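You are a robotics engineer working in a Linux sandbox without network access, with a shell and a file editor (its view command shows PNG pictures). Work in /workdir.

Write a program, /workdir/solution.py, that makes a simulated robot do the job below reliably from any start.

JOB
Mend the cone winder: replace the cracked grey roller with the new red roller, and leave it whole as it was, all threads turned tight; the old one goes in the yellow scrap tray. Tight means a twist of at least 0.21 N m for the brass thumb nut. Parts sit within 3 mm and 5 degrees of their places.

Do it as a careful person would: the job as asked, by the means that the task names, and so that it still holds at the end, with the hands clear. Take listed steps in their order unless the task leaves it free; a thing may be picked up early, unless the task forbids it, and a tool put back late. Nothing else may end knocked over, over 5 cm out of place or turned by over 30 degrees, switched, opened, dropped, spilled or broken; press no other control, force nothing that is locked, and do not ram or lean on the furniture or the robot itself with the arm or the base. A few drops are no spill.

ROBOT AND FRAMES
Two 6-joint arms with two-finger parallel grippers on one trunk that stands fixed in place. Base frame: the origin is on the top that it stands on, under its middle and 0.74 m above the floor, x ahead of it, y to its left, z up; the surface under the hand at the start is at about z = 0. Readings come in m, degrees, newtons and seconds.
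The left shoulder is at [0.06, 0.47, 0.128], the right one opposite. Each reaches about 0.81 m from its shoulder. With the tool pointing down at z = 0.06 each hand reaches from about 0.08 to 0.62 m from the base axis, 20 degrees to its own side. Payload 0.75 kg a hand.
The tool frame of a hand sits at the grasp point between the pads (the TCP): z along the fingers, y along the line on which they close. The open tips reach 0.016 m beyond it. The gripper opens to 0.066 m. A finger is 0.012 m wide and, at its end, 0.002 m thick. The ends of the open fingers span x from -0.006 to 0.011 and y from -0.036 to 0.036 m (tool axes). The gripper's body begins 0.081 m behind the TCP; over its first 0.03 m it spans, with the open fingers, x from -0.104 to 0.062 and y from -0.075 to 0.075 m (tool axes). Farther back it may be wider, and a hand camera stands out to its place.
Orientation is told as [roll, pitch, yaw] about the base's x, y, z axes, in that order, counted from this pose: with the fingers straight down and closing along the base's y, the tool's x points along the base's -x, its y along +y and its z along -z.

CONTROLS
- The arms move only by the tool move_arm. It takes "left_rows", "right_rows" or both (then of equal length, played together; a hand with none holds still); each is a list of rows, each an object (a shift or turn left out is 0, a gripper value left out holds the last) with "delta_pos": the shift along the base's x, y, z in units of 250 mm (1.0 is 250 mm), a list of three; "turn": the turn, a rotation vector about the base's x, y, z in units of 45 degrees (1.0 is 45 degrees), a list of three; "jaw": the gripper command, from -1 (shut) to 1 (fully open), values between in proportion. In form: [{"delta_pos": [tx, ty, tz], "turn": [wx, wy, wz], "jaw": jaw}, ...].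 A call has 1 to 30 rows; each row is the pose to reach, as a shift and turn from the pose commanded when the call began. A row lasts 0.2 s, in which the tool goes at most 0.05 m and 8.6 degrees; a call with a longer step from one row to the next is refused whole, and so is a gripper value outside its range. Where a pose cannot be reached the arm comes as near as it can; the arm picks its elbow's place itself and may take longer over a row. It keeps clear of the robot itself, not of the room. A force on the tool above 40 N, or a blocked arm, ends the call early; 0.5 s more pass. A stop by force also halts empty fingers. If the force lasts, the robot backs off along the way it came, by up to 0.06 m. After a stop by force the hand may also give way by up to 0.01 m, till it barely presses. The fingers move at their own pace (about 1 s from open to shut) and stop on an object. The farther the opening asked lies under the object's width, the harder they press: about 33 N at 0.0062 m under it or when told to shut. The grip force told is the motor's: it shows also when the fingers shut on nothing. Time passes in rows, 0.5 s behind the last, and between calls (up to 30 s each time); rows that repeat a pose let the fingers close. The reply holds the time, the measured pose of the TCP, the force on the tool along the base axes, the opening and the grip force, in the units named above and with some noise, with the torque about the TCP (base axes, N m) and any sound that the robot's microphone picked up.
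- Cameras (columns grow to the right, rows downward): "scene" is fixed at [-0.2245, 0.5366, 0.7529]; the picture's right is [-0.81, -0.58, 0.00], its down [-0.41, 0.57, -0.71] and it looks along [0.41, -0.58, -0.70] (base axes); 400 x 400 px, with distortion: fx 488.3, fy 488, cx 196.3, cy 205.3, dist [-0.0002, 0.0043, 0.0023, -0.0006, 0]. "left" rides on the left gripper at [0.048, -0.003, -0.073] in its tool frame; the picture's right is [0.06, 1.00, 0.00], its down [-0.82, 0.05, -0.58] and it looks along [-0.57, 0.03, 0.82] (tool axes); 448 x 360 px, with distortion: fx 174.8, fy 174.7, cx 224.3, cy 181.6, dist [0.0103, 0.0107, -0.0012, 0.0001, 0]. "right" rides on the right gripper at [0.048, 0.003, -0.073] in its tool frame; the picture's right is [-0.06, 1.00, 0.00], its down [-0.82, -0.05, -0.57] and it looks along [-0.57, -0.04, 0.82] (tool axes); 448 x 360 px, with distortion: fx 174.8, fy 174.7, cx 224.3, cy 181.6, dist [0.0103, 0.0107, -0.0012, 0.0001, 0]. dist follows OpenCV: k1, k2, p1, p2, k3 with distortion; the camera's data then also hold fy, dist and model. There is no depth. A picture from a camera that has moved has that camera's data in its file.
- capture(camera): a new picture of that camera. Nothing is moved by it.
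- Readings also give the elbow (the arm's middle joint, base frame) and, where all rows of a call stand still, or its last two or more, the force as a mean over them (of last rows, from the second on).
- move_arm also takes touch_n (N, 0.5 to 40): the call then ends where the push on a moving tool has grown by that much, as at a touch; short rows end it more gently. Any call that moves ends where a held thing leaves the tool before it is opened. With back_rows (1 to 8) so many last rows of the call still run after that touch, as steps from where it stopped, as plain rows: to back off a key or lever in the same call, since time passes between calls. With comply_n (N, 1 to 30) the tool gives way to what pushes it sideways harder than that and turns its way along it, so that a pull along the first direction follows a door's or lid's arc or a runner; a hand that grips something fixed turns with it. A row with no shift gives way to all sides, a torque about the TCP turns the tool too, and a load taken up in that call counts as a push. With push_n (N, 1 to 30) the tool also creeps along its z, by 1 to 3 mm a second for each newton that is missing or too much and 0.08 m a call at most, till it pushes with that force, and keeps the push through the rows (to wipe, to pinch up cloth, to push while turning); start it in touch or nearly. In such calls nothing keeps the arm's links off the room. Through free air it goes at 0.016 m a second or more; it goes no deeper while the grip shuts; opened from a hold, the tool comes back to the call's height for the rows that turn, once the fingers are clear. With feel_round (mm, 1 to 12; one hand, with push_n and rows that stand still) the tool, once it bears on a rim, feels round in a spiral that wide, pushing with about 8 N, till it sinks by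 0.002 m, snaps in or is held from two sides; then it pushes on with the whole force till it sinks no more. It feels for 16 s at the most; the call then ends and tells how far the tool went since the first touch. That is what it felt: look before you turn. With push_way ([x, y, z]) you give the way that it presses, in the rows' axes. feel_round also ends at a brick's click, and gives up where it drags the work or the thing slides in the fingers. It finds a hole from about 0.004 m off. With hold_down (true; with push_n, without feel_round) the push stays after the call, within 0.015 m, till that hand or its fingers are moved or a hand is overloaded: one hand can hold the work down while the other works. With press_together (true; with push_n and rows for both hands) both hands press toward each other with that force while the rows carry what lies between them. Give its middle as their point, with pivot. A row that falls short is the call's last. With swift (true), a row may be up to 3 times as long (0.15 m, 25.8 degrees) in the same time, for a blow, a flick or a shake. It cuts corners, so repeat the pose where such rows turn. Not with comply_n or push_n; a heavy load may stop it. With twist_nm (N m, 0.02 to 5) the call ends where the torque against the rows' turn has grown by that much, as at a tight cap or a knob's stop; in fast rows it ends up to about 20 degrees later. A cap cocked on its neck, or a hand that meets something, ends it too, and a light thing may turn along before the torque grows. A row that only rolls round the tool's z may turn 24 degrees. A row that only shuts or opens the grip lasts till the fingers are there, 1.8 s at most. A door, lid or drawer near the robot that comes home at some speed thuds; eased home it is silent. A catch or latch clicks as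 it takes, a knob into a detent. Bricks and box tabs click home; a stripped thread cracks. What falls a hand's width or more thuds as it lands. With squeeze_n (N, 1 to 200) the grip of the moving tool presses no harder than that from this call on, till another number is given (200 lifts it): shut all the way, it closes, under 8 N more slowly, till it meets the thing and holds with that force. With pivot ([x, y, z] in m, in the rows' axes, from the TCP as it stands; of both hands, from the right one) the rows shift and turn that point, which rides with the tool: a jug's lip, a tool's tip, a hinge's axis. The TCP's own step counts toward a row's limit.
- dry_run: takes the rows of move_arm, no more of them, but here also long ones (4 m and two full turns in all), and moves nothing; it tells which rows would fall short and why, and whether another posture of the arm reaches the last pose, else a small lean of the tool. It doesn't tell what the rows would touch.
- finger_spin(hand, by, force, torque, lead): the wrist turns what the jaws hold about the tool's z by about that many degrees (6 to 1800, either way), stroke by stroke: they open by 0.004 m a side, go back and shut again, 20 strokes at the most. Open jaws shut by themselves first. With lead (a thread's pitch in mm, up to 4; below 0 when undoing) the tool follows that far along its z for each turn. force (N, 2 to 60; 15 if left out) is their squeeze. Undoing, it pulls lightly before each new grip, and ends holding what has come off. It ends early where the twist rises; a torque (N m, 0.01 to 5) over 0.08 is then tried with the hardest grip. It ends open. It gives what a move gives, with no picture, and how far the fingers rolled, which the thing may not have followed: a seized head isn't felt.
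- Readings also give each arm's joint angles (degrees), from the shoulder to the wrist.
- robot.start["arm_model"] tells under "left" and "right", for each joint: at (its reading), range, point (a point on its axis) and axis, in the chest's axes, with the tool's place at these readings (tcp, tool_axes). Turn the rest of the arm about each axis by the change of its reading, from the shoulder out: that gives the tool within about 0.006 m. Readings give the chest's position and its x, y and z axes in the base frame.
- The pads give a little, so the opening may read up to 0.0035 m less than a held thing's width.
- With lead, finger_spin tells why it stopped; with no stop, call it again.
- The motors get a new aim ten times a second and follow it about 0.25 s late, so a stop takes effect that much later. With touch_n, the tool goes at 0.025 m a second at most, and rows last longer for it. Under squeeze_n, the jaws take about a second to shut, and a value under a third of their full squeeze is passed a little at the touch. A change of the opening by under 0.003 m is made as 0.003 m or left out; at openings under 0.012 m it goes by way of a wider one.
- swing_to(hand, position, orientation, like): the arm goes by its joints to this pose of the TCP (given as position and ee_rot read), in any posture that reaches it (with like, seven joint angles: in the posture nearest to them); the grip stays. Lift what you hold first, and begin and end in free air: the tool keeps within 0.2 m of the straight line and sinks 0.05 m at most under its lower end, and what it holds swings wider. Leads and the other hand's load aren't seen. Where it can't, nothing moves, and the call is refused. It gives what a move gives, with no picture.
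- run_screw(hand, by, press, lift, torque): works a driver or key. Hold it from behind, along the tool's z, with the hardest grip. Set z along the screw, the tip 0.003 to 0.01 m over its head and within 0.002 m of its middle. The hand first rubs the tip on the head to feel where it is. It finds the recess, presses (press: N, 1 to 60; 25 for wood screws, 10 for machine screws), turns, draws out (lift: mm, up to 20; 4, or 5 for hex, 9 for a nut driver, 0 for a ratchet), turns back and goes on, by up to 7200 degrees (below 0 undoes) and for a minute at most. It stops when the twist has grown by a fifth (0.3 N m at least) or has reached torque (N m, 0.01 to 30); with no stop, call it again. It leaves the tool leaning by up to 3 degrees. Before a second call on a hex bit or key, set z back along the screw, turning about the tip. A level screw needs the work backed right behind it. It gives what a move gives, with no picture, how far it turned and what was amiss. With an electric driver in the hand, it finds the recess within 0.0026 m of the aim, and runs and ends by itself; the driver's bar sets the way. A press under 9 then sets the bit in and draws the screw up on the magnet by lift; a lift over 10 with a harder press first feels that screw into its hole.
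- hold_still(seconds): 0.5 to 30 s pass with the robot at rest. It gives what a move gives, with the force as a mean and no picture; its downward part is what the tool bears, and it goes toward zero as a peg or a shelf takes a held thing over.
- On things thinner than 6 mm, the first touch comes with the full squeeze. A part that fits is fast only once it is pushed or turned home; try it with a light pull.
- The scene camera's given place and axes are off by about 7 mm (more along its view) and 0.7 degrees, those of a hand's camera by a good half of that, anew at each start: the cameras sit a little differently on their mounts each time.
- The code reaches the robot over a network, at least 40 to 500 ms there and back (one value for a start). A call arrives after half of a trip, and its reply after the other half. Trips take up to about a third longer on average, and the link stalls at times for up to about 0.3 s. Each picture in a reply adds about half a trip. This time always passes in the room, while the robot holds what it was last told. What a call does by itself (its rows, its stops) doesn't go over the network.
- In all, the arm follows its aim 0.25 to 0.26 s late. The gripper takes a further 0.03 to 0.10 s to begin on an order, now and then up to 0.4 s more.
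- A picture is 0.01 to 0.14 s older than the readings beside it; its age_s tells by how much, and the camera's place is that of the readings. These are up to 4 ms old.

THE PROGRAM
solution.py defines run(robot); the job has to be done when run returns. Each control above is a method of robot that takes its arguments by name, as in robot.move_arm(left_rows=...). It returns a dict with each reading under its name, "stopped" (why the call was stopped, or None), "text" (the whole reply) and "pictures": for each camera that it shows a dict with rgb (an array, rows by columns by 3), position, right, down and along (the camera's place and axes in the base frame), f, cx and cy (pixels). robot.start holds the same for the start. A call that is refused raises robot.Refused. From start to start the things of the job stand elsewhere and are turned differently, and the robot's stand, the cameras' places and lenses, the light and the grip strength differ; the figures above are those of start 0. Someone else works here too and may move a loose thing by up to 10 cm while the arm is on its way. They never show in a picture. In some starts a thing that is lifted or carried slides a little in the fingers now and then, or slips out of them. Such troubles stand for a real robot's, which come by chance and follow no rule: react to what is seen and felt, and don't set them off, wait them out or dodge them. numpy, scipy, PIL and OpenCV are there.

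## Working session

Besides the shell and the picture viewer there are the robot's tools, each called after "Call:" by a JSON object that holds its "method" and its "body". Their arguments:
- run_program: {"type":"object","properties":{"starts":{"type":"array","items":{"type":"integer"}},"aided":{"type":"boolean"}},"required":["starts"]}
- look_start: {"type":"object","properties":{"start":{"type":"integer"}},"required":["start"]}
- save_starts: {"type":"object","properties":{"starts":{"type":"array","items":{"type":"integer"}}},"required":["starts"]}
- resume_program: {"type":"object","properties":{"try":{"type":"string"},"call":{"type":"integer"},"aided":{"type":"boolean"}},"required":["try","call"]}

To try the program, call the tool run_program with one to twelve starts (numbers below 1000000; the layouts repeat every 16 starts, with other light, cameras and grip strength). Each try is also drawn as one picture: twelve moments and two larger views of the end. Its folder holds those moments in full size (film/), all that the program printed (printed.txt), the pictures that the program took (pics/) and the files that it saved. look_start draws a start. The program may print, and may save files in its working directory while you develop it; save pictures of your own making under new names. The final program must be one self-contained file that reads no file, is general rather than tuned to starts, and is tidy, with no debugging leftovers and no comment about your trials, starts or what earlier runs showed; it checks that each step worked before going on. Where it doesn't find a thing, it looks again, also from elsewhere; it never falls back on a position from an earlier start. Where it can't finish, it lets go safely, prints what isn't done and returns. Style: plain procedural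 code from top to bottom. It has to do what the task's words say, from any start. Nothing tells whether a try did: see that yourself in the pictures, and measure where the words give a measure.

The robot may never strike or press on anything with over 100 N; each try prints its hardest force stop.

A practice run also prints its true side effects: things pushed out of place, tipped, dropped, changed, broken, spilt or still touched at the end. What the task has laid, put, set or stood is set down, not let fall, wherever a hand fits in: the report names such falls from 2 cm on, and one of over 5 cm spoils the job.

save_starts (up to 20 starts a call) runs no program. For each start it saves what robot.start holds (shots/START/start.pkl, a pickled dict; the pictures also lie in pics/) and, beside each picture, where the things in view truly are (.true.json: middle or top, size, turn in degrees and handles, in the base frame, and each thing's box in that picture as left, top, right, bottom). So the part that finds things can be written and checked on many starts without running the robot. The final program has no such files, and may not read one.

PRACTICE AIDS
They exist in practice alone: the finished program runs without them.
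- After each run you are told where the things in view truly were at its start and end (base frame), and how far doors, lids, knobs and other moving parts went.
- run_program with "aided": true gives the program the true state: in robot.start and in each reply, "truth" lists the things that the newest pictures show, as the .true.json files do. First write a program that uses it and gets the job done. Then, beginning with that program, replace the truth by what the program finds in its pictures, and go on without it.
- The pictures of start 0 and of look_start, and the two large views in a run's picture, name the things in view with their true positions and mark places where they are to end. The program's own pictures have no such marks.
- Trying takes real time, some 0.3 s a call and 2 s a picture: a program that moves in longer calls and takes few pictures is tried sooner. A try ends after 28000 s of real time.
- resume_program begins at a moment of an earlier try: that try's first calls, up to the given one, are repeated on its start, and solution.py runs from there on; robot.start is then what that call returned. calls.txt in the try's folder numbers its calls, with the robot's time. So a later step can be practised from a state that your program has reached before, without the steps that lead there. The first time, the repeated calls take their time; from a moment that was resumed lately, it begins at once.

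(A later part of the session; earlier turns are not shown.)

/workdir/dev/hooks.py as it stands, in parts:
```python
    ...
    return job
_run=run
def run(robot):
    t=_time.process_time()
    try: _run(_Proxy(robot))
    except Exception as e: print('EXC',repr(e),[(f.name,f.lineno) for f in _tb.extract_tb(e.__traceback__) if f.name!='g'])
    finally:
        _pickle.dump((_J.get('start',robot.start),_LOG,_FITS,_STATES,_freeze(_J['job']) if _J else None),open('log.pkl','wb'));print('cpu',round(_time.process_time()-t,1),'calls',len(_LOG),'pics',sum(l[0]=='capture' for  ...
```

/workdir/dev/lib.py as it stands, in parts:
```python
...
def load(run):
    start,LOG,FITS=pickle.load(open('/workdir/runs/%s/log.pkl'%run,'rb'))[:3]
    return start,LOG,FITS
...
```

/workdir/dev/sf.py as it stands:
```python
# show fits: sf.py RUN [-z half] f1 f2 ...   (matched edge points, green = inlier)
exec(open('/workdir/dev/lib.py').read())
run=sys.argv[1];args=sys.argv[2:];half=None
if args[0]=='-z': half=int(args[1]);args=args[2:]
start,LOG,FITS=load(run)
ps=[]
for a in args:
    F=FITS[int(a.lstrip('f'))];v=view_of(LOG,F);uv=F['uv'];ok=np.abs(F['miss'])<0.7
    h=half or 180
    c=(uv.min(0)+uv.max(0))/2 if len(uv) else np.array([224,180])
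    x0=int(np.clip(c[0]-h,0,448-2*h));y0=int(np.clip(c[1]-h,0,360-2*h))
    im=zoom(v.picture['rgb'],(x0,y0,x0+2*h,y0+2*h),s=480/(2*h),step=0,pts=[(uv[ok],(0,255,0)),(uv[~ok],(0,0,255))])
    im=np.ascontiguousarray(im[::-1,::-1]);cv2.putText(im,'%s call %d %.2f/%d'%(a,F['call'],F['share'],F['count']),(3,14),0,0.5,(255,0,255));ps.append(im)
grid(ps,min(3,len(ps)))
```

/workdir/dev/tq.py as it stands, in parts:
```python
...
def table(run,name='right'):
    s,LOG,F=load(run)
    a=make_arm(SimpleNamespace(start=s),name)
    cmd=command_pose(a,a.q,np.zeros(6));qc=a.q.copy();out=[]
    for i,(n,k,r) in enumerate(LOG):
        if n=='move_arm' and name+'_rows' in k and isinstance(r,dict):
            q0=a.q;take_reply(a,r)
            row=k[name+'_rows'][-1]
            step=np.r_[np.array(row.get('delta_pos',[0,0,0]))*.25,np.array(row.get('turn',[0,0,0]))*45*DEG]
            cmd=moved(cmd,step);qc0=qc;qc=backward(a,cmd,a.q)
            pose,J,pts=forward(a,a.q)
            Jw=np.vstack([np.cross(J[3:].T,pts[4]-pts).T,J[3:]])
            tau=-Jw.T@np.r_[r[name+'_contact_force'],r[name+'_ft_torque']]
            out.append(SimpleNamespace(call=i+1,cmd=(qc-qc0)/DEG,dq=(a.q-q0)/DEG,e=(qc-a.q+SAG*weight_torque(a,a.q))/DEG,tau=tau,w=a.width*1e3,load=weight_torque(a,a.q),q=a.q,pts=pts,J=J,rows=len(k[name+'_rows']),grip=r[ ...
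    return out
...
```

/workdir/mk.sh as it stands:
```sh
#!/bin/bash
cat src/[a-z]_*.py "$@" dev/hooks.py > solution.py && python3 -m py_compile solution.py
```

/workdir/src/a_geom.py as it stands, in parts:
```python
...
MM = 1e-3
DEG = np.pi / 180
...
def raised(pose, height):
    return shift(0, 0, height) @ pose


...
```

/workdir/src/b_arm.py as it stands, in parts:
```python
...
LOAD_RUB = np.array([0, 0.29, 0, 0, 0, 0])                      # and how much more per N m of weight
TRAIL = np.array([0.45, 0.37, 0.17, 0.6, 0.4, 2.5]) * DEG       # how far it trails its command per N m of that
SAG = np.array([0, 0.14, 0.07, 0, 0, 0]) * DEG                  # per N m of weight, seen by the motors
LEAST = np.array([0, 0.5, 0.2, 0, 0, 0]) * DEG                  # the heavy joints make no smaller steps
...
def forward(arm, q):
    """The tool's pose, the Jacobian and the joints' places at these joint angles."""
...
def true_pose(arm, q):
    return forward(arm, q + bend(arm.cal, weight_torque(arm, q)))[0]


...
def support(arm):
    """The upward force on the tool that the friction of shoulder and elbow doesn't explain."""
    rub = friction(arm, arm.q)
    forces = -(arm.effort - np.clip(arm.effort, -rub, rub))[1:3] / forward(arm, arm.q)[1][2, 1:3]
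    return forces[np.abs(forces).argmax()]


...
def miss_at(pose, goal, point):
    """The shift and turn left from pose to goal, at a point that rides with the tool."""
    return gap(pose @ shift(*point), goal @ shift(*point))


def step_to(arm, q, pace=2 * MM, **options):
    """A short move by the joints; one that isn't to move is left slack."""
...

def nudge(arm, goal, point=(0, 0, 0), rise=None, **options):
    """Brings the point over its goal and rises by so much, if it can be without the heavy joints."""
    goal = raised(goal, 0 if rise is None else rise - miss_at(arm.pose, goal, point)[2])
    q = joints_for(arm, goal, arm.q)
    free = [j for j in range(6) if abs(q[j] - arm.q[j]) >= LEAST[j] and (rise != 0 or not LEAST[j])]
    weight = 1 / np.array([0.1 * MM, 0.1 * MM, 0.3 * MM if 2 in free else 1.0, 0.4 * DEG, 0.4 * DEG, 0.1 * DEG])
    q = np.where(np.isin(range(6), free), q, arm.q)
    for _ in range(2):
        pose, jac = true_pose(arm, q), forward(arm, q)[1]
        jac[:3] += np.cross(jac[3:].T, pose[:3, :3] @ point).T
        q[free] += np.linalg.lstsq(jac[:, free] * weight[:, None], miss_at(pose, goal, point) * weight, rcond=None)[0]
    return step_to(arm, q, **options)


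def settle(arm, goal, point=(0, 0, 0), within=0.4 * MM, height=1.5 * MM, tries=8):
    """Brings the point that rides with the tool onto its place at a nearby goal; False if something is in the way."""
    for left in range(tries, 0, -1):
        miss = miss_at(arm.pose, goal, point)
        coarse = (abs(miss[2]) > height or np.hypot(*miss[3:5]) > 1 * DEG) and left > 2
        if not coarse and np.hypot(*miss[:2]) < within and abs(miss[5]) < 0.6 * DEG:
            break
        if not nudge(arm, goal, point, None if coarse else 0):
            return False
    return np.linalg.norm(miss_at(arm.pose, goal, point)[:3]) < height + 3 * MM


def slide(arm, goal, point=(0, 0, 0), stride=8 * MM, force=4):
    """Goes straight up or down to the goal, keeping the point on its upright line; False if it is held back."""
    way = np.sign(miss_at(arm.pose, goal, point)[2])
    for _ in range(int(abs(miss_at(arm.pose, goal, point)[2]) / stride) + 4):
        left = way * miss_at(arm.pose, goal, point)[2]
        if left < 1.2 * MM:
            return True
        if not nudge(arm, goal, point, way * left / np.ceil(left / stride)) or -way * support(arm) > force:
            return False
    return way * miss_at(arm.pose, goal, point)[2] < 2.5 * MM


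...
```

```bash
cd /workdir && sed -i 's/cmd=command_pose(a,a.q,np.zeros(6))/cmd=forward(a,a.aim)[0]/' dev/tq.py && python3 dev/tq.py 015_start13 51 82 | head -26; python3 dev/tq.py 015_start0 500 509| head -9;python3 dev/tq.py 015_start0 564 584| head -20
```

```text
 52 cmd -0.07 -0.06 -1.62  0.01  2.08 | dq -0.03 -0.08 -1.39  0.00  1.69 | e  0.01 -1.11 -0.70  0.01  0.49 | tau -0.22 -3.36 -2.35 -0.02  0.45  0.01 | 33.7
 53 cmd -17.89 -25.41 24.83  0.12  1.95 | dq -18.06 -25.97 23.59  0.00  2.58 | e  0.18 -0.97  0.54  0.13 -0.14 | tau -0.24 -2.00  1.81  0.06  0.46 -0.02 | 33.7
 54 cmd -49.45 32.81 -31.83  0.46 -1.19 | dq -49.36 31.65 -30.74  0.63 -1.54 | e  0.09  0.70 -0.54 -0.03  0.21 | tau -0.55  1.71 -2.07  0.09  0.40 -0.06 | 33.7
 55 cmd  0.25  5.33 12.47 -0.26 -17.37 | dq  0.05  5.35 11.59 -0.10 -17.07 | e  0.29  0.72  0.31 -0.19 -0.10 | tau  0.20  1.31  1.25 -0.08 -0.42 -0.05 | 33.7
 57 cmd  0.17  1.29  1.34 -0.32 -2.12 | dq  0.24  1.14  1.56 -0.37 -2.21 | e  0.21  0.87  0.09 -0.14 -0.01 | tau  0.35  1.65  1.34 -0.09 -0.40  0.02 | 33.7
 58 cmd -0.24 -0.83 -0.29  0.09 -0.42 | dq -0.02  0.05 -0.07 -0.00  0.10 | e -0.02 -0.00 -0.14 -0.05 -0.54 | tau -0.18  0.08 -1.28 -0.10 -0.12 -0.07 | 33.7
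 59 cmd -0.06 -0.25  0.16  0.05 -0.56 | dq -0.03  0.01  0.02 -0.01 -0.52 | e -0.05 -0.26  0.00  0.01 -0.58 | tau  0.31 -0.74 -1.61 -0.07 -0.24 -0.06 | 33.7
 60 cmd -0.03  0.05  0.21  0.06  0.28 | dq -0.03  0.01  0.18  0.12 -0.40 | e -0.05 -0.22  0.03 -0.05  0.10 | tau -0.61 -1.13 -0.01  0.06  0.39 -0.02 | 33.7
 61 cmd  0.12  0.20 -0.06 -0.09  0.13 | dq -0.02 -0.05  0.08  0.01  0.27 | e  0.08  0.02 -0.11 -0.15 -0.04 | tau -0.09  0.24 -1.21 -0.07  0.39 -0.06 | 33.7
 62 cmd  0.13  1.07  0.15 -0.07 -0.78 | dq  0.02  0.34 -0.05  0.00 -0.79 | e  0.19  0.75  0.09 -0.22 -0.02 | tau -0.12  1.67  0.43 -0.05 -0.35 -0.04 | 33.7
 63 cmd -0.10 -0.84 -0.14 -0.07  0.76 | dq -0.02  0.03  0.02  0.01  0.36 | e  0.11 -0.11 -0.07 -0.30  0.38 | tau -0.14 -0.97  0.59 -0.08  0.24 -0.03 | 33.7
 64 cmd  0.10  0.14 -0.16 -0.08  0.12 | dq  0.03  0.02 -0.04  0.00  0.51 | e  0.19  0.00 -0.19 -0.39 -0.01 | tau -0.17  0.34 -1.93 -0.10  0.39 -0.05 | 33.7
 65 cmd  0.00  0.00 -0.00 -0.00  0.00 | dq  0.04  0.01 -0.07 -0.12  0.05 | e  0.15 -0.01 -0.12 -0.27 -0.07 | tau  0.16  0.12 -0.51 -0.10 -0.06 -0.03 | 50.7
 66 cmd  0.00 -4.07 -3.56  0.00  6.29 | dq  0.16 -2.73 -3.25 -0.27  5.96 | e -0.01 -1.37 -0.42 -0.00  0.27 | tau -0.07 -3.09 -1.93 -0.08  0.39 -0.01 | 50.7
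 68 cmd -0.00 -2.03 -3.99  0.01  5.96 | dq -0.03 -1.91 -4.09  0.00  6.23 | e  0.02 -1.49 -0.30  0.01  0.00 | tau -0.32 -3.18 -2.06  0.06  0.41  0.01 | 65.6
 69 cmd 49.72 -31.15 33.36 -0.24 -0.94 | dq 49.64 -32.49 32.87 -0.38 -1.03 | e  0.10 -0.67  0.19  0.15  0.10 | tau  0.35 -2.28  1.47 -0.07  0.16 -0.00 | 65.6
 70 cmd 10.29 30.80 -29.84  0.58  0.21 | dq 10.35 29.90 -29.03  0.65 -0.09 | e  0.04  0.71 -0.62  0.08  0.39 | tau -0.14  2.11 -1.98  0.03  0.37  0.04 | 65.6
 72 cmd -0.33  1.35  4.60 -0.15 -6.53 | dq -0.09  1.34  3.67 -0.06 -5.60 | e -0.19  0.73  0.31 -0.00 -0.54 | tau -0.11  1.65  1.44 -0.05 -0.40 -0.00 | 42.5
 74 cmd -0.04 -0.81  1.41 -0.15 -2.30 | dq -0.12  0.08  1.56 -0.01 -2.57 | e -0.11 -0.17  0.15 -0.14 -0.27 | tau -0.14 -0.47  1.63 -0.12 -0.41 -0.07 | 42.5
 75 cmd  0.23  1.84 -0.32 -0.12 -0.29 | dq  0.03  0.76  0.26 -0.12 -0.96 | e  0.09  0.92 -0.43 -0.14  0.40 | tau  0.32  1.97  0.28 -0.02  0.20 -0.04 | 42.5
 76 cmd  0.04  0.67  0.56  0.04 -0.62 | dq -0.04  0.94  0.05  0.09 -0.27 | e  0.18  0.66  0.08 -0.18  0.05 | tau  0.58  1.73  1.22  0.01 -0.17  0.04 | 42.5
 77 cmd  0.09 -0.84  1.43 -0.11 -2.05 | dq  0.27  0.02  1.32 -0.40 -1.91 | e -0.00 -0.21  0.18  0.11 -0.08 | tau  0.49 -0.51  1.49  0.09 -0.39  0.02 | 42.5
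 78 cmd -0.25  1.62 -0.30  0.31 -0.27 | dq -0.15  0.52 -0.01  0.30 -0.15 | e -0.11  0.90 -0.11  0.12 -0.21 | tau -0.48  1.81 -0.41  0.02  0.03  0.03 | 42.5
 79 cmd -0.04 -0.87  0.01  0.01 -0.19 | dq -0.04  0.00  0.05 -0.03 -0.40 | e -0.11  0.03 -0.15  0.16  0.01 | tau  0.16 -0.82  1.19  0.02 -0.40  0.01 | 42.5
 80 cmd  0.14  0.10 -0.26  0.04  0.60 | dq  0.01 -0.04  0.06  0.06 -0.09 | e  0.03  0.17 -0.48  0.14  0.70 | tau  0.29 -0.53 -0.27  0.08  0.13  0.02 | 42.5
 81 cmd -0.06 -0.01 -0.01 -0.10  0.39 | dq -0.02  0.03 -0.05 -0.08  0.55 | e -0.01  0.13 -0.44  0.12  0.54 | tau  0.22  0.15 -0.67 -0.12  0.39 -0.04 | 42.5
501 cmd -0.23 -0.20 -0.24  0.27  0.33 | dq -0.00 -0.02  0.02  0.00  0.00 | e -0.08 -0.38  0.51  0.14 -0.28 | tau -0.32 -0.81  0.08 -0.02  0.28  0.02 | 25.2
502 cmd  0.00 -0.02  0.02  0.00 -0.04 | dq -0.02  0.01 -0.02  0.10  0.04 | e -0.06 -0.42  0.55  0.04 -0.36 | tau -0.36 -0.10  1.67  0.16 -0.39 -0.01 | 25.2
503 cmd  0.00  0.01 -0.02 -0.00 -0.08 | dq  0.01 -0.00  0.00  0.00 -0.00 | e -0.08 -0.40  0.53  0.04 -0.44 | tau  0.06 -1.34  0.21  0.09 -0.16  0.02 | 25.2
504 cmd  0.00 -0.00  0.00 -0.00 -0.04 | dq -0.05  0.00 -0.00  0.10  0.03 | e -0.02 -0.41  0.53 -0.06 -0.51 | tau  0.11 -0.95  0.43  0.05 -0.09 -0.02 | 25.2
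505 cmd  0.24  0.00 -0.00 -0.10 -0.13 | dq  0.00  0.00  0.00  0.00  0.00 | e  0.22 -0.41  0.53 -0.15 -0.64 | tau -0.04 -0.24  0.16  0.07 -0.27  0.02 | 25.2
506 cmd -0.00 -0.00 -0.00 -0.00  0.00 | dq  0.00 -0.05  0.07  0.03 -0.11 | e  0.22 -0.35  0.46 -0.18 -0.53 | tau  0.24 -0.76 -1.32 -0.02  0.04 -0.01 | 25.2
507 cmd -0.00 -0.05  0.07  0.00  0.11 | dq -0.00 -0.01  0.04  0.00 -0.03 | e  0.22 -0.39  0.49 -0.18 -0.39 | tau  0.19 -1.05  0.52  0.12 -0.29  0.05 | 25.2
508 cmd  0.00 -0.01  0.04  0.00 -0.24 | dq  0.02  0.02 -0.04 -0.10 -0.01 | e  0.20 -0.43  0.57 -0.08 -0.62 | tau  0.78  0.13  1.51 -0.03 -0.51 -0.00 | 25.2
509 cmd -0.00 -0.00  0.00  0.00  0.00 | dq  0.12 -0.03  0.09 -0.01 -0.37 | e  0.08 -0.40  0.49 -0.07 -0.25 | tau  0.24 -1.55  1.12 -0.04 -0.39  0.00 | 35.3
565 cmd -0.16  0.01 -0.71  0.44  0.83 | dq -0.01 -0.08 -0.08 -0.00  0.17 | e -0.21 -0.45 -0.23  0.13 -0.09 | tau -0.35 -0.47 -1.30 -0.06  0.29  0.01 | 25.2
566 cmd -0.00 -0.08 -0.16 -0.00  0.24 | dq  0.04  0.07 -0.26 -0.03  0.28 | e -0.25 -0.60 -0.12  0.16 -0.13 | tau -0.07 -0.68 -1.86 -0.03  0.43 -0.04 | 25.2
567 cmd -0.00  0.07 -0.23  0.00  0.29 | dq -0.00 -0.04 -0.07 -0.00  0.11 | e -0.25 -0.49 -0.28  0.16  0.04 | tau  0.04 -1.53 -2.44 -0.12  0.39 -0.04 | 25.2
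568 cmd  0.00 -0.04  0.82 -0.00 -0.93 | dq  0.01 -0.04  0.02 -0.05 -0.20 | e -0.25 -0.49  0.52  0.20 -0.68 | tau -0.11 -1.69  0.26 -0.01 -0.39  0.00 | 25.2
569 cmd -0.00 -0.04 -0.83  0.00  0.96 | dq -0.00 -0.04  0.00 -0.00  0.04 | e -0.25 -0.50 -0.31  0.20  0.24 | tau -0.06 -1.76 -1.85 -0.04  0.39 -0.01 | 25.2
570 cmd  0.00 -0.04  0.01 -0.00 -0.01 | dq -0.01  0.02 -0.17 -0.00  0.15 | e -0.24 -0.55 -0.12  0.20  0.08 | tau -0.16 -1.40 -1.81 -0.05  0.37  0.01 | 25.2
571 cmd -0.00  0.02 -0.28  0.00  0.38 | dq -0.04 -0.04 -0.23  0.07  0.40 | e -0.20 -0.49 -0.17  0.13  0.07 | tau -0.17 -1.04 -2.32 -0.09  0.37 -0.05 | 25.2
572 cmd  0.00 -0.04  0.71 -0.00 -0.47 | dq -0.10 -0.06  0.05  0.15 -0.16 | e -0.09 -0.48  0.49 -0.02 -0.25 | tau -0.31 -1.60  0.56  0.13 -0.00  0.02 | 25.2
573 cmd  0.00 -0.00  0.00 -0.00 -0.00 | dq -0.11  0.03 -0.01  0.20  0.04 | e  0.01 -0.51  0.50 -0.22 -0.28 | tau -0.47 -1.83  0.78  0.15 -0.15  0.00 | 35.3
574 cmd  0.48  0.04  1.70 -0.88 -2.38 | dq  0.50 -0.05  1.49 -1.21 -2.24 | e -0.00 -0.43  0.71  0.11 -0.42 | tau  0.11 -1.24  1.63 -0.09 -0.38 -0.00 | 35.3
575 cmd -0.32  0.17 -0.04  0.89  0.46 | dq -0.06 -0.00  0.33  0.68 -0.01 | e -0.27 -0.26  0.33  0.31  0.05 | tau -0.53 -0.71  1.32  0.06 -0.30 -0.05 | 35.3
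576 cmd -0.27 -0.03 -0.29  0.21 -0.30 | dq -0.31 -0.02 -0.04  0.24  0.05 | e -0.22 -0.27  0.08  0.28 -0.31 | tau -0.22 -0.11 -2.28  0.08  0.44  0.01 | 35.3
577 cmd  0.24 -0.25  0.32 -0.10 -0.59 | dq  0.01  0.03 -0.04  0.10 -0.62 | e  0.01 -0.54  0.44  0.08 -0.28 | tau -0.08 -1.75  1.68  0.08 -0.38  0.01 | 35.3
578 cmd  0.04  0.36 -0.35 -0.13  0.71 | dq -0.01 -0.06  0.13  0.00 -0.05 | e  0.05 -0.12 -0.03 -0.06  0.48 | tau  0.27 -1.53  0.60 -0.04  0.30 -0.01 | 35.3
579 cmd  0.04  0.28 -0.16 -0.14  0.33 | dq -0.02  0.02 -0.10  0.03  0.75 | e  0.12  0.13 -0.10 -0.23  0.06 | tau  0.05  0.03 -1.77 -0.02  0.37 -0.00 | 35.3
580 cmd  0.00  0.00 -0.00 -0.00  0.00 | dq  0.00 -0.01 -0.03 -0.05 -0.05 | e  0.11  0.14 -0.07 -0.18  0.11 | tau  0.26  1.49 -0.31 -0.08  0.32 -0.00 | 25.5
581 cmd -0.20 -0.24  0.13  0.25 -0.01 | dq  0.58 -0.02  0.10  0.74  2.20 | e -0.67 -0.08 -0.04 -0.67 -2.10 | tau -1.45  3.24  0.15 -0.27 -0.57 -0.17 | 13.6
582 cmd  0.00  0.00 -0.00  0.00  0.00 | dq -0.33 -0.02  0.02 -0.76 -1.41 | e -0.33 -0.06 -0.06  0.09 -0.69 | tau -0.38 -0.45 -1.64 -0.14 -0.42 -0.11 | 35.7
583 cmd  0.35 -0.09  0.20  0.39  0.75 | dq  1.36  0.04 -0.27  1.59 -0.46 | e -1.35 -0.18  0.41 -1.11  0.51 | tau -3.40 -3.30 -1.97 -0.00  0.33  0.26 | 36.4
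584 cmd -1.55  0.95  0.46 -1.69 -0.65 | dq -2.63  0.09  0.35 -2.36  0.04 | e -0.26  0.68  0.53 -0.44 -0.18 | tau -1.25  2.21  1.05  0.09 -0.14  0.05 | 35.7
```

```bash
cd /workdir && python3 - <<'EOF'
s=open('src/b_arm.py').read()
a=s.index('def nudge');b=s.index('def settle')
s=s[:a]+'''def nudge(arm, goal, point=(0, 0, 0), rise=None, **options):
    """Brings the point over its goal and rises by so much, if it can be without the heavy joints."""
    goal = raised(goal, 0 if rise is None else rise - miss_at(arm.pose, goal, point)[2])
    for resting in ([], [1], [1, 2])[2 if rise == 0 else 0:]:
        q, free = arm.q.copy(), np.setdiff1d(range(6), resting)
        weight = 1 / np.array([0.1 * MM, 0.1 * MM, 0.1 * MM if 2 in free else 1, 0.4 * DEG, 0.4 * DEG, 0.1 * DEG])
        for _ in range(4):
            pose, jac = true_pose(arm, q), forward(arm, q)[1]
            jac[:3] += np.cross(jac[3:].T, pose[:3, :3] @ point).T
            miss = miss_at(pose, goal, point)
            q[free] += np.linalg.lstsq(jac[:, free] * weight[:, None], miss * weight, rcond=None)[0]
        heaviest = len(resting) + 1
        if abs(q - arm.q)[heaviest] >= LEAST[heaviest] or abs(rise or 0) > 5 * MM:
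            break
    return step_to(arm, q, **options)


'''+s[b:]
s=s.replace("for _ in range(int(abs(miss_at(arm.pose, goal, point)[2]) / stride) + 4):","for _ in range(int(2 * abs(miss_at(arm.pose, goal, point)[2]) / stride) + 4):")
s=s.replace("return way * miss_at(arm.pose, goal, point)[2] < 2.5 * MM","return way * miss_at(arm.pose, goal, point)[2] < 3 * MM")
s=s.replace("TRAIL = np.array([0.45, 0.37, 0.17, 0.6, 0.4, 2.5])","TRAIL = np.array([0.5, 0.37, 0.2, 0.8, 0.5, 3.0])")
open('src/b_arm.py','w').write(s)
s=open('dev/hooks.py').read()
s=s.replace("_run=run\n","""_SENDS=[];_send=send
def send(arm,path,plays,**k):
    q0,p0=arm.q,arm.play.copy();r=_send(arm,path,plays,**k)
    _SENDS.append((len(_LOG),arm.name,q0,path[-1],p0,plays[-1],arm.q,arm.effort,arm.tied,arm.width,support(arm),arm.pose));return r
_run=run
""")
s=s.replace("if _J else None),open","if _J else None,_SENDS),open")
open('dev/hooks.py','w').write(s)
EOF
cat > dev/sends.py <<'EOF'
import pickle,sys,numpy as np
D=np.pi/180
S=pickle.load(open('/workdir/runs/%s/log.pkl'%sys.argv[1],'rb'))[5]
f=lambda v:' '.join('%5.2f'%x for x in v)
for c,n,q0,qt,p0,p1,q1,eff,tied,w,sup,pose in S:
    if int(sys.argv[2])<=c<=int(sys.argv[3]): print('%3d'%c,n[0],'T' if tied else ' ','want',f((qt-q0)/D),'| got',f((q1-q0)/D),'| eff',f(eff),'| w %.1f s %.1f'%(w*1e3,sup),np.round(pose[:3,3]*1e3,1))
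EOF
./mk.sh
```

```text
(no output)
```

Call:
{"method": "run_program", "body": {"starts": [6,13]}}

```text
start 6: the program ran to its end; ended at 1082 s after 538 calls; force stops 0; side effects: cw worn is still touched; picture: runs/016_start6/film.png
truly, at the start (base frame, m): blue winder base middle [0.145, -0.085, 0.052], turned -82.0 degrees; crank wheel middle [0.139, -0.04, 0.043], turned -82.0 degrees; new red roller middle [0.038, -0.288, 0.03], turned -92.0 degrees; bridge bar middle [0.149, -0.112, 0.044], turned -82.0 degrees; cream winding core middle [0.149, -0.112, 0.099], turned -82.0 degrees; brass thumb nut middle [0.102, -0.118, 0.055], turned -82.0 degrees; brass thumb nut middle [0.195, -0.106, 0.055], turned -82.0 degrees; cracked grey roller middle [0.149, -0.112, 0.042], turned -82.0 degrees; scrap top [0.039, 0.25, 0.004], turned -85.0 degrees; blue towel middle [0.24, 0.516, 0.026], its own corners [[0.184, 0.43, 0.009], [0.217, 0.485, 0.001], [0.275, 0.6, 0.001], [0.18, 0.48, 0.014]], 16% lying open; cone winder leaflet middle [0.373, -0.115, 0.133], turned -87.0 degrees; spares board middle [0.038, -0.288, 0.003], turned -92.0 degrees
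truly, at the end (base frame, m): blue winder base middle [0.145, -0.085, 0.052], turned -82.0 degrees; crank wheel middle [0.139, -0.04, 0.043], turned -82.0 degrees; new red roller middle [0.038, -0.288, 0.03], turned -92.0 degrees; bridge bar middle [0.266, -0.564, 0.004], turned -2.0 degrees; cream winding core middle [0.443, -0.471, 0.043], turned -91.0 degrees; brass thumb nut middle [0.346, -0.47, 0.008], turned -115.0 degrees; brass thumb nut middle [0.278, -0.468, 0.008], turned -115.0 degrees; cracked grey roller middle [0.148, -0.112, 0.042], turned -82.0 degrees; scrap top [0.039, 0.25, 0.004], turned -85.0 degrees; cone winder leaflet middle [0.373, -0.115, 0.133], turned -87.0 degrees; spares board middle [0.038, -0.288, 0.003], turned -92.0 degrees; yellow scrap tray middle [0.039, 0.25, 0.013], turned -85.0 degrees
ll True [-0.3 0.0 7.4 | 0.4 -0.1 44.1] w 25.5 F [ 0 -7  0] b 0.0 Tz 0.05
 435  look f56 0.75/177 W [137.5 -107.5 1.8 | 0.1 0.2 -81.0] held 0.87/61 grip [-0.2 0.1 -2.4 | -0.4 -0.2 0.1] seat [-0.8 -0.4 4.4 | -0.3 -0.1 0.0]
 435  draw_off 
 444   slide True [-0.6 -0.2 0.3 | 0.6 -0.1 0.1] w 25.2 F [  0 -10  -7] b -1.0 Tz 0.03
 445   look f58 0.75/178 W [137.7 -107.7 1.2 | -0.1 0.3 -80.9] held 0.77/54 grip [-0.4 0.2 -2.2 | -0.4 -0.0 0.1] seat [0.0 0.6 18.4 | -0.6 0.2 -0.2]
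 445 set_down 
 454  slide False [0.0 -0.0 -3.4 | 0.0 0.3 -0.2] w 25.2 F [11  0  8] b 7.9 Tz -0.02
 457 stands f60 0.77/60 [-0.3 0.1 -1.7 | 0.2 -0.0 0.2]
 457 take_off ['bar']
 461  look f61 0.97/469 W [137.0 -108.5 0.2 | -0.1 0.2 -80.8]
 463  look f62 0.96/501 W [136.5 -108.4 0.4 | -0.4 0.1 -80.7]
 467  slide True [-0.6 -0.9 -1.0 | -0.3 0.1 0.1] w 40.9 F [-2 -3  5] b 0.0 Tz 0.04
 471  settle True [0.2 0.1 -1.3 | -0.1 -0.2 -0.0]
 473  look f64 0.98/277 W [136.3 -107.8 1.2 | -0.1 -0.1 -80.7] held 0.73/168 grip [-1.0 0.2 -1.7 | -0.2 -1.0 -0.2] seat [-0.4 -1.3 -1.0 | -0.1 -0.6 -0.1]
 473  draw_off 
 487   slide True [-0.8 -1.9 -0.5 | 0.2 -0.2 0.0] w 25.2 F [ -2 -10  -6] b 0.0 Tz 0.06
 488   look f66 1.00/248 W [137.1 -108.4 0.5 | 0.1 0.0 -80.8] held 0.80/183 grip [-0.9 0.2 -1.7 | -0.2 -0.7 -0.2] seat [0.9 2.8 67.2 | -0.3 0.7 -0.0]
 488 set_down 
 497  slide False [-1.6 -0.3 -4.3 | 0.1 0.2 0.1] w 25.2 F [-14   5   6] b 6.7 Tz -0.03
 500 stands f68 0.97/231 [1.6 0.4 -0.8 | -0.8 -0.1 -0.2]
 500 scrap_roller 
 500  retire 
 503  get_bearings 
 523   survey True left mount [-0.6 3.4 -0.7 | 0.2 0.2 0.0] zeros [-0.   -0.75  0.42  2.62  0.01  1.56] shares [0.94, 0.92, 0.93, 0.95, 0.93, 0.95, 0.96, 0.93]
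 523  locate ['tray']
 525   loose [ 28.  247.8 -10.1] [(0.9, 104), (0.5, 66), (0.34, 61), (0.55, 59), (0.37, 48)]
 525  take_off ['grey roller']
 527   look f87 0.94/330 W [139.7 -114.6 1.1 | -0.1 0.4 -83.0]
 529   look f88 0.92/306 W [139.8 -114.7 0.6 | 0.0 0.1 -83.1]
 533   slide True [0.2 -1.0 2.0 | 0.3 0.2 0.1] w 31.0 F [  2 -12   0] b 0.0 Tz -0.01
 536   settle True [0.1 -0.0 -0.8 | 0.3 -0.0 0.1]
 538   XX look: the grey roller is not to be seen in the hand
 538   XX take_off: the grey roller is not to be seen in the hand
 538  XX scrap_roller: the grey roller is not to be seen in the hand
EXC Trouble('the grey roller is not to be seen in the hand') [('run', 1293), ('run', 1201), ('scrap_roller', 1184), ('take_off', 1065), ('look', 842), ('see_grip', 857), ('must', 739)]
cpu 15.8 calls 538 pics 60

start 13: the program ran to its end; ended at 1062 s after 547 calls; force stops 0; side effects: cw worn is still touched; picture: runs/016_start13/film.png
truly, at the start (base frame, m): blue winder base middle [0.184, -0.122, 0.052], turned -89.0 degrees; crank wheel middle [0.183, -0.077, 0.043], turned -89.0 degrees; new red roller middle [0.161, -0.335, 0.03], turned -55.0 degrees; bridge bar middle [0.184, -0.149, 0.044], turned -89.0 degrees; cream winding core middle [0.184, -0.149, 0.099], turned -89.0 degrees; brass thumb nut middle [0.137, -0.15, 0.055], turned -89.0 degrees; brass thumb nut middle [0.231, -0.148, 0.055], turned -89.0 degrees; cracked grey roller middle [0.184, -0.149, 0.042], turned -89.0 degrees; scrap top [0.104, 0.218, 0.004], turned -130.0 degrees; blue towel middle [0.29, 0.466, 0.026], its own corners [[0.234, 0.38, 0.009], [0.267, 0.435, 0.001], [0.325, 0.55, 0.001], [0.23, 0.43, 0.014]], 16% lying open; spares board middle [0.161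, -0.335, 0.003], turned -55.0 degrees; cone winder leaflet middle [0.417, -0.056, 0.133], turned -94.0 degrees
truly, at the end (base frame, m): blue winder base middle [0.184, -0.122, 0.052], turned -89.0 degrees; crank wheel middle [0.183, -0.077, 0.043], turned -89.0 degrees; new red roller middle [0.161, -0.335, 0.03], turned -55.0 degrees; bridge bar middle [0.265, -0.555, 0.004], turned 1.0 degrees; cream winding core middle [0.441, -0.456, 0.043], turned -89.0 degrees; brass thumb nut middle [0.345, -0.458, 0.008], turned -112.0 degrees; brass thumb nut middle [0.277, -0.459, 0.008], turned -111.0 degrees; cracked grey roller middle [0.184, -0.15, 0.095], turned -89.0 degrees; scrap top [0.104, 0.218, 0.004], turned -130.0 degrees; spares board middle [0.161, -0.335, 0.003], turned -55.0 degrees; cone winder leaflet middle [0.417, -0.056, 0.133], turned -94.0 degrees; yellow scrap tray middle [0.104, 0.218, 0.013], turned -130.0 degrees
f56 0.70/194 W [186.3 -155.7 0.7 | 0.2 0.1 -90.4] held 0.94/65 grip [0.2 -0.3 -0.5 | 0.6 -0.2 -0.2] seat [0.0 -0.6 5.5 | 0.1 0.2 -0.3]
 413  draw_off 
 421   slide True [-0.2 -0.3 -0.4 | 0.6 -0.1 0.1] w 25.2 F [-1 -7 -6] b 0.0 Tz -0.03
 422   look f58 0.75/200 W [186.3 -155.6 0.5 | 0.0 0.0 -90.2] held 0.94/65 grip [0.3 -0.3 -0.5 | 0.6 -0.4 -0.2] seat [0.2 0.3 18.5 | -0.5 -0.2 -0.6]
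 422 set_down 
 431  slide False [-0.8 0.5 -5.1 | -0.1 0.4 0.1] w 25.2 F [-10   1   9] b 7.1 Tz -0.02
 434 stands f60 0.87/69 [-0.3 -0.3 0.1 | 0.2 0.0 -0.0]
 434 take_off ['bar']
 438  look f61 0.98/479 W [185.4 -155.3 0.2 | 0.1 0.0 -90.1]
 440  look f62 0.98/546 W [185.6 -155.3 0.8 | -0.2 0.1 -90.0]
 444  slide True [0.4 -0.4 0.3 | -0.3 0.1 -0.0] w 41.5 F [-1  0  6] b 0.0 Tz -0.06
 452  settle True [0.0 0.7 -1.0 | -0.0 -0.0 0.2]
 454  look f64 0.94/293 W [185.6 -155.0 0.9 | -0.2 -0.1 -90.1] held 0.69/178 grip [-0.0 -0.4 -1.4 | 0.0 -1.5 -0.1] seat [-0.1 -1.4 -0.3 | 0.2 -1.5 -0.6]
 454  draw_off 
 468   slide True [-0.9 -0.5 -1.2 | 0.3 -0.2 -0.0] w 25.2 F [-1 -4 -5] b 0.0 Tz 0.02
 469   look f66 1.00/246 W [185.4 -155.4 0.7 | 0.1 0.0 -90.0] held 0.78/199 grip [0.0 -0.5 -1.8 | 0.1 -0.4 -0.3] seat [1.7 1.0 67.0 | -0.4 1.5 -0.7]
 469 set_down 
 478  slide False [0.9 -0.5 -4.2 | 0.0 -0.1 -0.2] w 25.2 F [-7  1 18] b 13.4 Tz 0.04
 481 stands f68 0.95/222 [-1.8 0.7 -0.6 | 0.0 -0.0 0.1]
 481 scrap_roller 
 481  retire 
 484  get_bearings 
 504   survey True left mount [-1.3 0.1 4.6 | 0.3 -0.0 -0.0] zeros [-0.   -0.22 -0.13 -4.64 -1.57 -0.25] shares [0.93, 0.95, 0.78, 0.99, 0.95, 0.9, 0.94, 0.95]
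 504  locate ['tray']
 506   loose [112.4 226.1  -5.9] [(0.86, 106), (0.82, 100), (0.32, 45), (0.22, 36), (0.43, 52)]
 506  take_off ['grey roller']
 508   look f87 0.91/300 W [205.2 -140.1 0.3 | -0.2 0.3 -87.1]
 510   look f88 0.89/326 W [205.6 -140.3 0.4 | -0.2 0.3 -87.1]
 514   slide True [1.4 -0.8 0.9 | 0.1 0.1 0.2] w 30.9 F [ 2 -6  6] b 0.8 Tz -0.04
 520   settle True [-0.2 0.4 -4.0 | 0.2 0.0 -0.1]
 522   look f90 1.00/238 W [205.6 -140.4 0.5 | -0.1 0.4 -87.2] held 0.65/88 grip [-23.2 0.2 2.7 | 0.0 31.8 -0.1] seat [0.9 -0.1 0.2 | 0.5 0.2 -169.3]
 522   draw_off 
 547    slide False [0.2 -1.2 35.2 | -0.7 -0.1 -0.0] w 15.0 F [ -2   8 -10] b -1.3 Tz 0.05
 547   XX take_off: the grey roller sticks
 547  XX scrap_roller: the grey roller sticks
EXC Trouble('the grey roller sticks') [('run', 1293), ('run', 1201), ('scrap_roller', 1184), ('take_off', 1066), ('must', 739)]
cpu 14.7 calls 547 pics 60
```

```bash
cd /workdir && python3 dev/sends.py 016_start13 510 547 | cut -c1-190; python3 dev/sf.py 016_start6 -z 100 f88 -2 -1; cp pics/m.png pics/a.png;  python3 dev/sf.py 016_start13 -z 100 f88 f89 f90; python3 -c "
import cv2,numpy as np
cv2.imwrite('pics/m.png',np.vstack([cv2.imread('pics/a.png'),cv2.imread('pics/m.png')]))"
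```

```text
511 l   want -0.24  0.59 -0.05  0.27  0.18 -0.39 | got -0.23  0.87  0.11  0.64 -0.07 -0.61 | eff -0.94  2.68 -1.88  0.10  0.32  0.05 | w 30.9 s 0.0 [ 204.4 -138.8   86.8]
512 l   want -0.01  0.33  0.94 -0.37 -1.47  0.21 | got -0.09  0.86  0.41 -0.38 -1.08  0.29 | eff  0.22  3.13  2.16 -0.01 -0.29  0.02 | w 30.9 s 0.1 [ 206.4 -139.1   76.5]
513 l   want  0.08 -0.00  1.33  0.01 -1.72 -0.08 | got  0.02  0.04  1.10  0.14 -1.61 -0.46 | eff  0.32  0.57  1.75  0.13 -0.31  0.07 | w 30.9 s 0.0 [ 205.9 -139.2   71.4]
514 l   want  0.06  0.33  0.73 -0.13 -0.98  0.37 | got  0.19  0.11  1.36 -0.22 -1.49  0.32 | eff  0.09  3.04  2.42  0.04 -0.30  0.03 | w 30.9 s 0.8 [ 204.  -137.9   63.6]
515 l   want -0.13  0.00  0.00  0.09 -0.34  0.05 | got -0.01 -0.02 -0.24 -0.02 -0.57  0.29 | eff -0.11 -0.17  1.97  0.06 -0.31  0.04 | w 30.9 s 0.0 [ 204.8 -140.6   66.4]
516 l   want -0.12  0.00  0.21  0.10  0.29 -0.23 | got -0.05  0.02  0.05  0.12  0.74 -0.14 | eff  0.06  0.14  0.51 -0.11  0.30 -0.10 | w 30.9 s 0.0 [ 204.5 -138.2   64.6]
517 l   want -0.07  0.00  0.00 -0.01 -0.22 -0.10 | got -0.13 -0.05  0.03  0.02  0.04 -0.21 | eff -0.25  0.28 -1.36  0.03 -0.04  0.01 | w 30.9 s 0.0 [ 205.8 -137.7   64.9]
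518 l   want  0.06  0.00  0.00 -0.03 -0.29  0.11 | got  0.01  0.01 -0.09 -0.02 -0.84  0.11 | eff -0.12 -0.10  1.83  0.06 -0.31  0.06 | w 30.9 s 0.0 [ 206.4 -140.5   66.8]
519 l   want  0.05  0.00  0.26 -0.03  0.28  0.01 | got  0.06 -0.01  0.53 -0.28  0.19  0.12 | eff  0.14 -0.04  2.20  0.07 -0.16  0.09 | w 30.9 s 0.2 [ 205.7 -137.6   62.9]
520 l   want -0.00  0.00 -0.25  0.26  0.07 -0.11 | got -0.02 -0.02 -1.12  0.28  1.22 -0.06 | eff  0.22  0.60 -1.80  0.04  0.31  0.03 | w 30.9 s 0.0 [ 205.6 -139.1   68.5]
523 l T want  0.05 -0.44 -0.66 -0.13  0.75  0.11 | got  0.10 -0.18 -0.52 -0.41  0.79  0.42 | eff  0.49 -3.56 -2.19 -0.05  0.36 -0.03 | w 15.0 s -0.3 [ 205.6 -139.5   73.1]
524 l T want -0.04 -0.48 -0.48  0.27  0.52 -0.31 | got -0.04 -0.25 -0.20  0.06  0.46 -0.14 | eff -0.25 -3.87 -2.27  0.05  0.30  0.01 | w 15.0 s -0.8 [ 205.8 -139.2   76.4]
525 l T want -0.01 -0.40 -0.57  0.21  0.51 -0.18 | got  0.03 -0.25 -0.21 -0.05  0.36  0.08 | eff  0.50 -3.88 -2.55 -0.05  0.34 -0.01 | w 15.0 s -1.2 [ 205.7 -139.3   79.9]
526 l T want -0.03 -0.36 -0.74  0.27  0.75 -0.25 | got  0.02 -0.08 -0.67 -0.06  0.94  0.12 | eff  0.11 -3.37 -2.64 -0.05  0.31 -0.01 | w 15.0 s -1.4 [ 205.7 -139.4   83.7]
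527 l T want -0.05 -0.46 -0.42  0.33  0.33 -0.37 | got -0.04 -0.20 -0.05  0.14  0.15 -0.13 | eff  0.41 -4.52 -2.82 -0.11  0.31 -0.09 | w 15.0 s -1.8 [ 205.7 -139.3   86. ]
528 l T want -0.01 -0.40 -0.67  0.19  0.62 -0.25 | got  0.05 -0.02 -0.71 -0.21  0.92  0.25 | eff  0.35 -2.97 -2.72 -0.09  0.36 -0.02 | w 15.0 s -1.6 [ 205.8 -139.5   89.4]
529 l T want -0.06 -0.53 -0.28  0.40  0.18 -0.50 | got -0.03 -0.03 -0.23  0.14  0.26 -0.11 | eff -0.16 -4.21 -2.53 -0.07  0.35 -0.02 | w 15.0 s -1.3 [ 205.8 -139.7   90.9]
530 l T want -0.03 -0.56 -0.20  0.26  0.12 -0.39 | got  0.02 -0.12  0.07 -0.02  0.04  0.04 | eff  0.34 -3.78 -2.53 -0.10  0.30 -0.04 | w 15.0 s -1.1 [ 205.5 -139.4   91.6]
531 l T want -0.05 -0.48 -0.34  0.28  0.18 -0.43 | got -0.02 -0.00 -0.23 -0.01  0.23  0.00 | eff  0.63 -4.18 -2.60 -0.08  0.34 -0.01 | w 15.0 s -1.3 [ 205.8 -139.6   92.8]
532 l T want -0.04 -0.52 -0.23  0.29  0.12 -0.43 | got  0.01 -0.04 -0.34 -0.03  0.47  0.06 | eff  0.03 -3.93 -2.66 -0.14  0.34 -0.06 | w 15.0 s -1.4 [ 205.8 -139.6   94.6]
533 l T want -0.05 -0.61 -0.17  0.32  0.05 -0.48 | got  0.01 -0.28  0.04 -0.03  0.04  0.03 | eff -0.00 -3.93 -2.29 -0.05  0.34 -0.04 | w 15.0 s -0.9 [ 205.7 -139.5   97.4]
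534 l T want -0.06 -0.43 -0.48  0.34  0.38 -0.51 | got  0.01 -0.05 -0.49 -0.04  0.64  0.08 | eff -0.35 -3.60 -3.27 -0.04  0.30 -0.01 | w 15.0 s -3.0 [ 205.7 -139.6  100.2]
535 l T want -0.07 -0.49 -0.28  0.38  0.14 -0.58 | got -0.02 -0.04 -0.06  0.01  0.10 -0.02 | eff -0.42 -3.99 -1.71 -0.03  0.36 -0.01 | w 15.0 s -1.0 [ 205.9 -139.5  100.9]
536 l T want -0.05 -0.52 -0.41  0.38  0.29 -0.56 | got  0.05 -0.02 -0.35 -0.05  0.46  0.11 | eff -0.34 -3.96 -2.77 -0.07  0.34 -0.01 | w 15.0 s -1.7 [ 205.5 -139.6  102.7]
537 l T want -0.10 -0.56 -0.25  0.43  0.08 -0.68 | got -0.02 -0.03 -0.24 -0.00  0.27  0.00 | eff -0.08 -4.06 -3.03 -0.08  0.30 -0.01 | w 15.0 s -2.4 [ 205.7 -139.7  104.2]
538 l T want -0.08 -0.58 -0.17  0.43  0.02 -0.68 | got -0.15 -0.14  0.17  0.61 -0.19 -0.88 | eff  0.28 -4.34  1.03  0.03 -0.42 -0.02 | w 15.0 s -1.6 [ 205.7 -139.6  104.8]
539 l T want  0.07 -0.46 -0.41 -0.17  0.31  0.20 | got  0.07  0.03 -0.41 -0.26  0.46  0.35 | eff  0.55 -4.00  0.56 -0.22 -0.46 -0.11 | w 15.0 s -1.0 [ 205.7 -139.8  106.5]
540 l T want -0.00 -0.55 -0.18  0.09  0.08 -0.14 | got  0.02 -0.08 -0.07 -0.02  0.15  0.04 | eff  0.19 -3.35 -2.16  0.03  0.35 -0.01 | w 15.0 s -0.2 [ 205.5 -139.7  107.6]
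541 l T want -0.02 -0.51 -0.23  0.11  0.08 -0.18 | got -0.02 -0.16 -0.20 -0.01  0.36  0.01 | eff -0.47 -4.01 -2.43 -0.00  0.30 -0.03 | w 15.0 s -1.0 [ 205.7 -139.4  110.1]
542 l T want -0.00 -0.47 -0.44  0.12  0.26 -0.20 | got -0.01 -0.10 -0.46  0.03  0.57 -0.08 | eff  0.03 -3.26 -2.26 -0.01  0.35 -0.02 | w 15.0 s -0.4 [ 205.7 -139.5  113.4]
543 l T want  0.00 -0.47 -0.34  0.09  0.15 -0.12 | got  0.02 -0.00 -0.36 -0.03  0.36  0.06 | eff  0.68 -3.78 -0.03 -0.16 -0.46 -0.08 | w 15.0 s -0.7 [ 205.7 -139.8  115.3]
544 l T want -0.02 -0.52 -0.19  0.13  0.05 -0.18 | got -0.01 -0.09 -0.22  0.05  0.32 -0.11 | eff -0.94 -2.84 -2.62  0.05  0.31  0.02 | w 15.0 s -1.3 [ 205.6 -139.7  117.3]
545 l T want -0.01 -0.52 -0.37  0.08  0.23 -0.07 | got  0.06  0.02 -0.68 -0.26  0.76  0.17 | eff  0.61 -2.61 -1.01 -0.22 -0.37 -0.09 | w 15.0 s 0.0 [ 205.7 -139.9  120.4]
546 l T want -0.07 -0.62 -0.05  0.34 -0.11 -0.25 | got -0.00 -0.07 -0.06  0.06  0.12  0.06 | eff -0.17 -2.65 -3.65  0.03  0.30 -0.02 | w 15.0 s -3.9 [ 205.6 -139.8  121.4]
547 l T want -0.07 -0.57 -0.10  0.28 -0.09 -0.31 | got -0.05 -0.05  0.08  0.22 -0.12 -0.27 | eff  0.12 -2.62 -2.61  0.00  0.20 -0.03 | w 15.0 s -1.3 [ 205.5 -139.9  121.6]
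```

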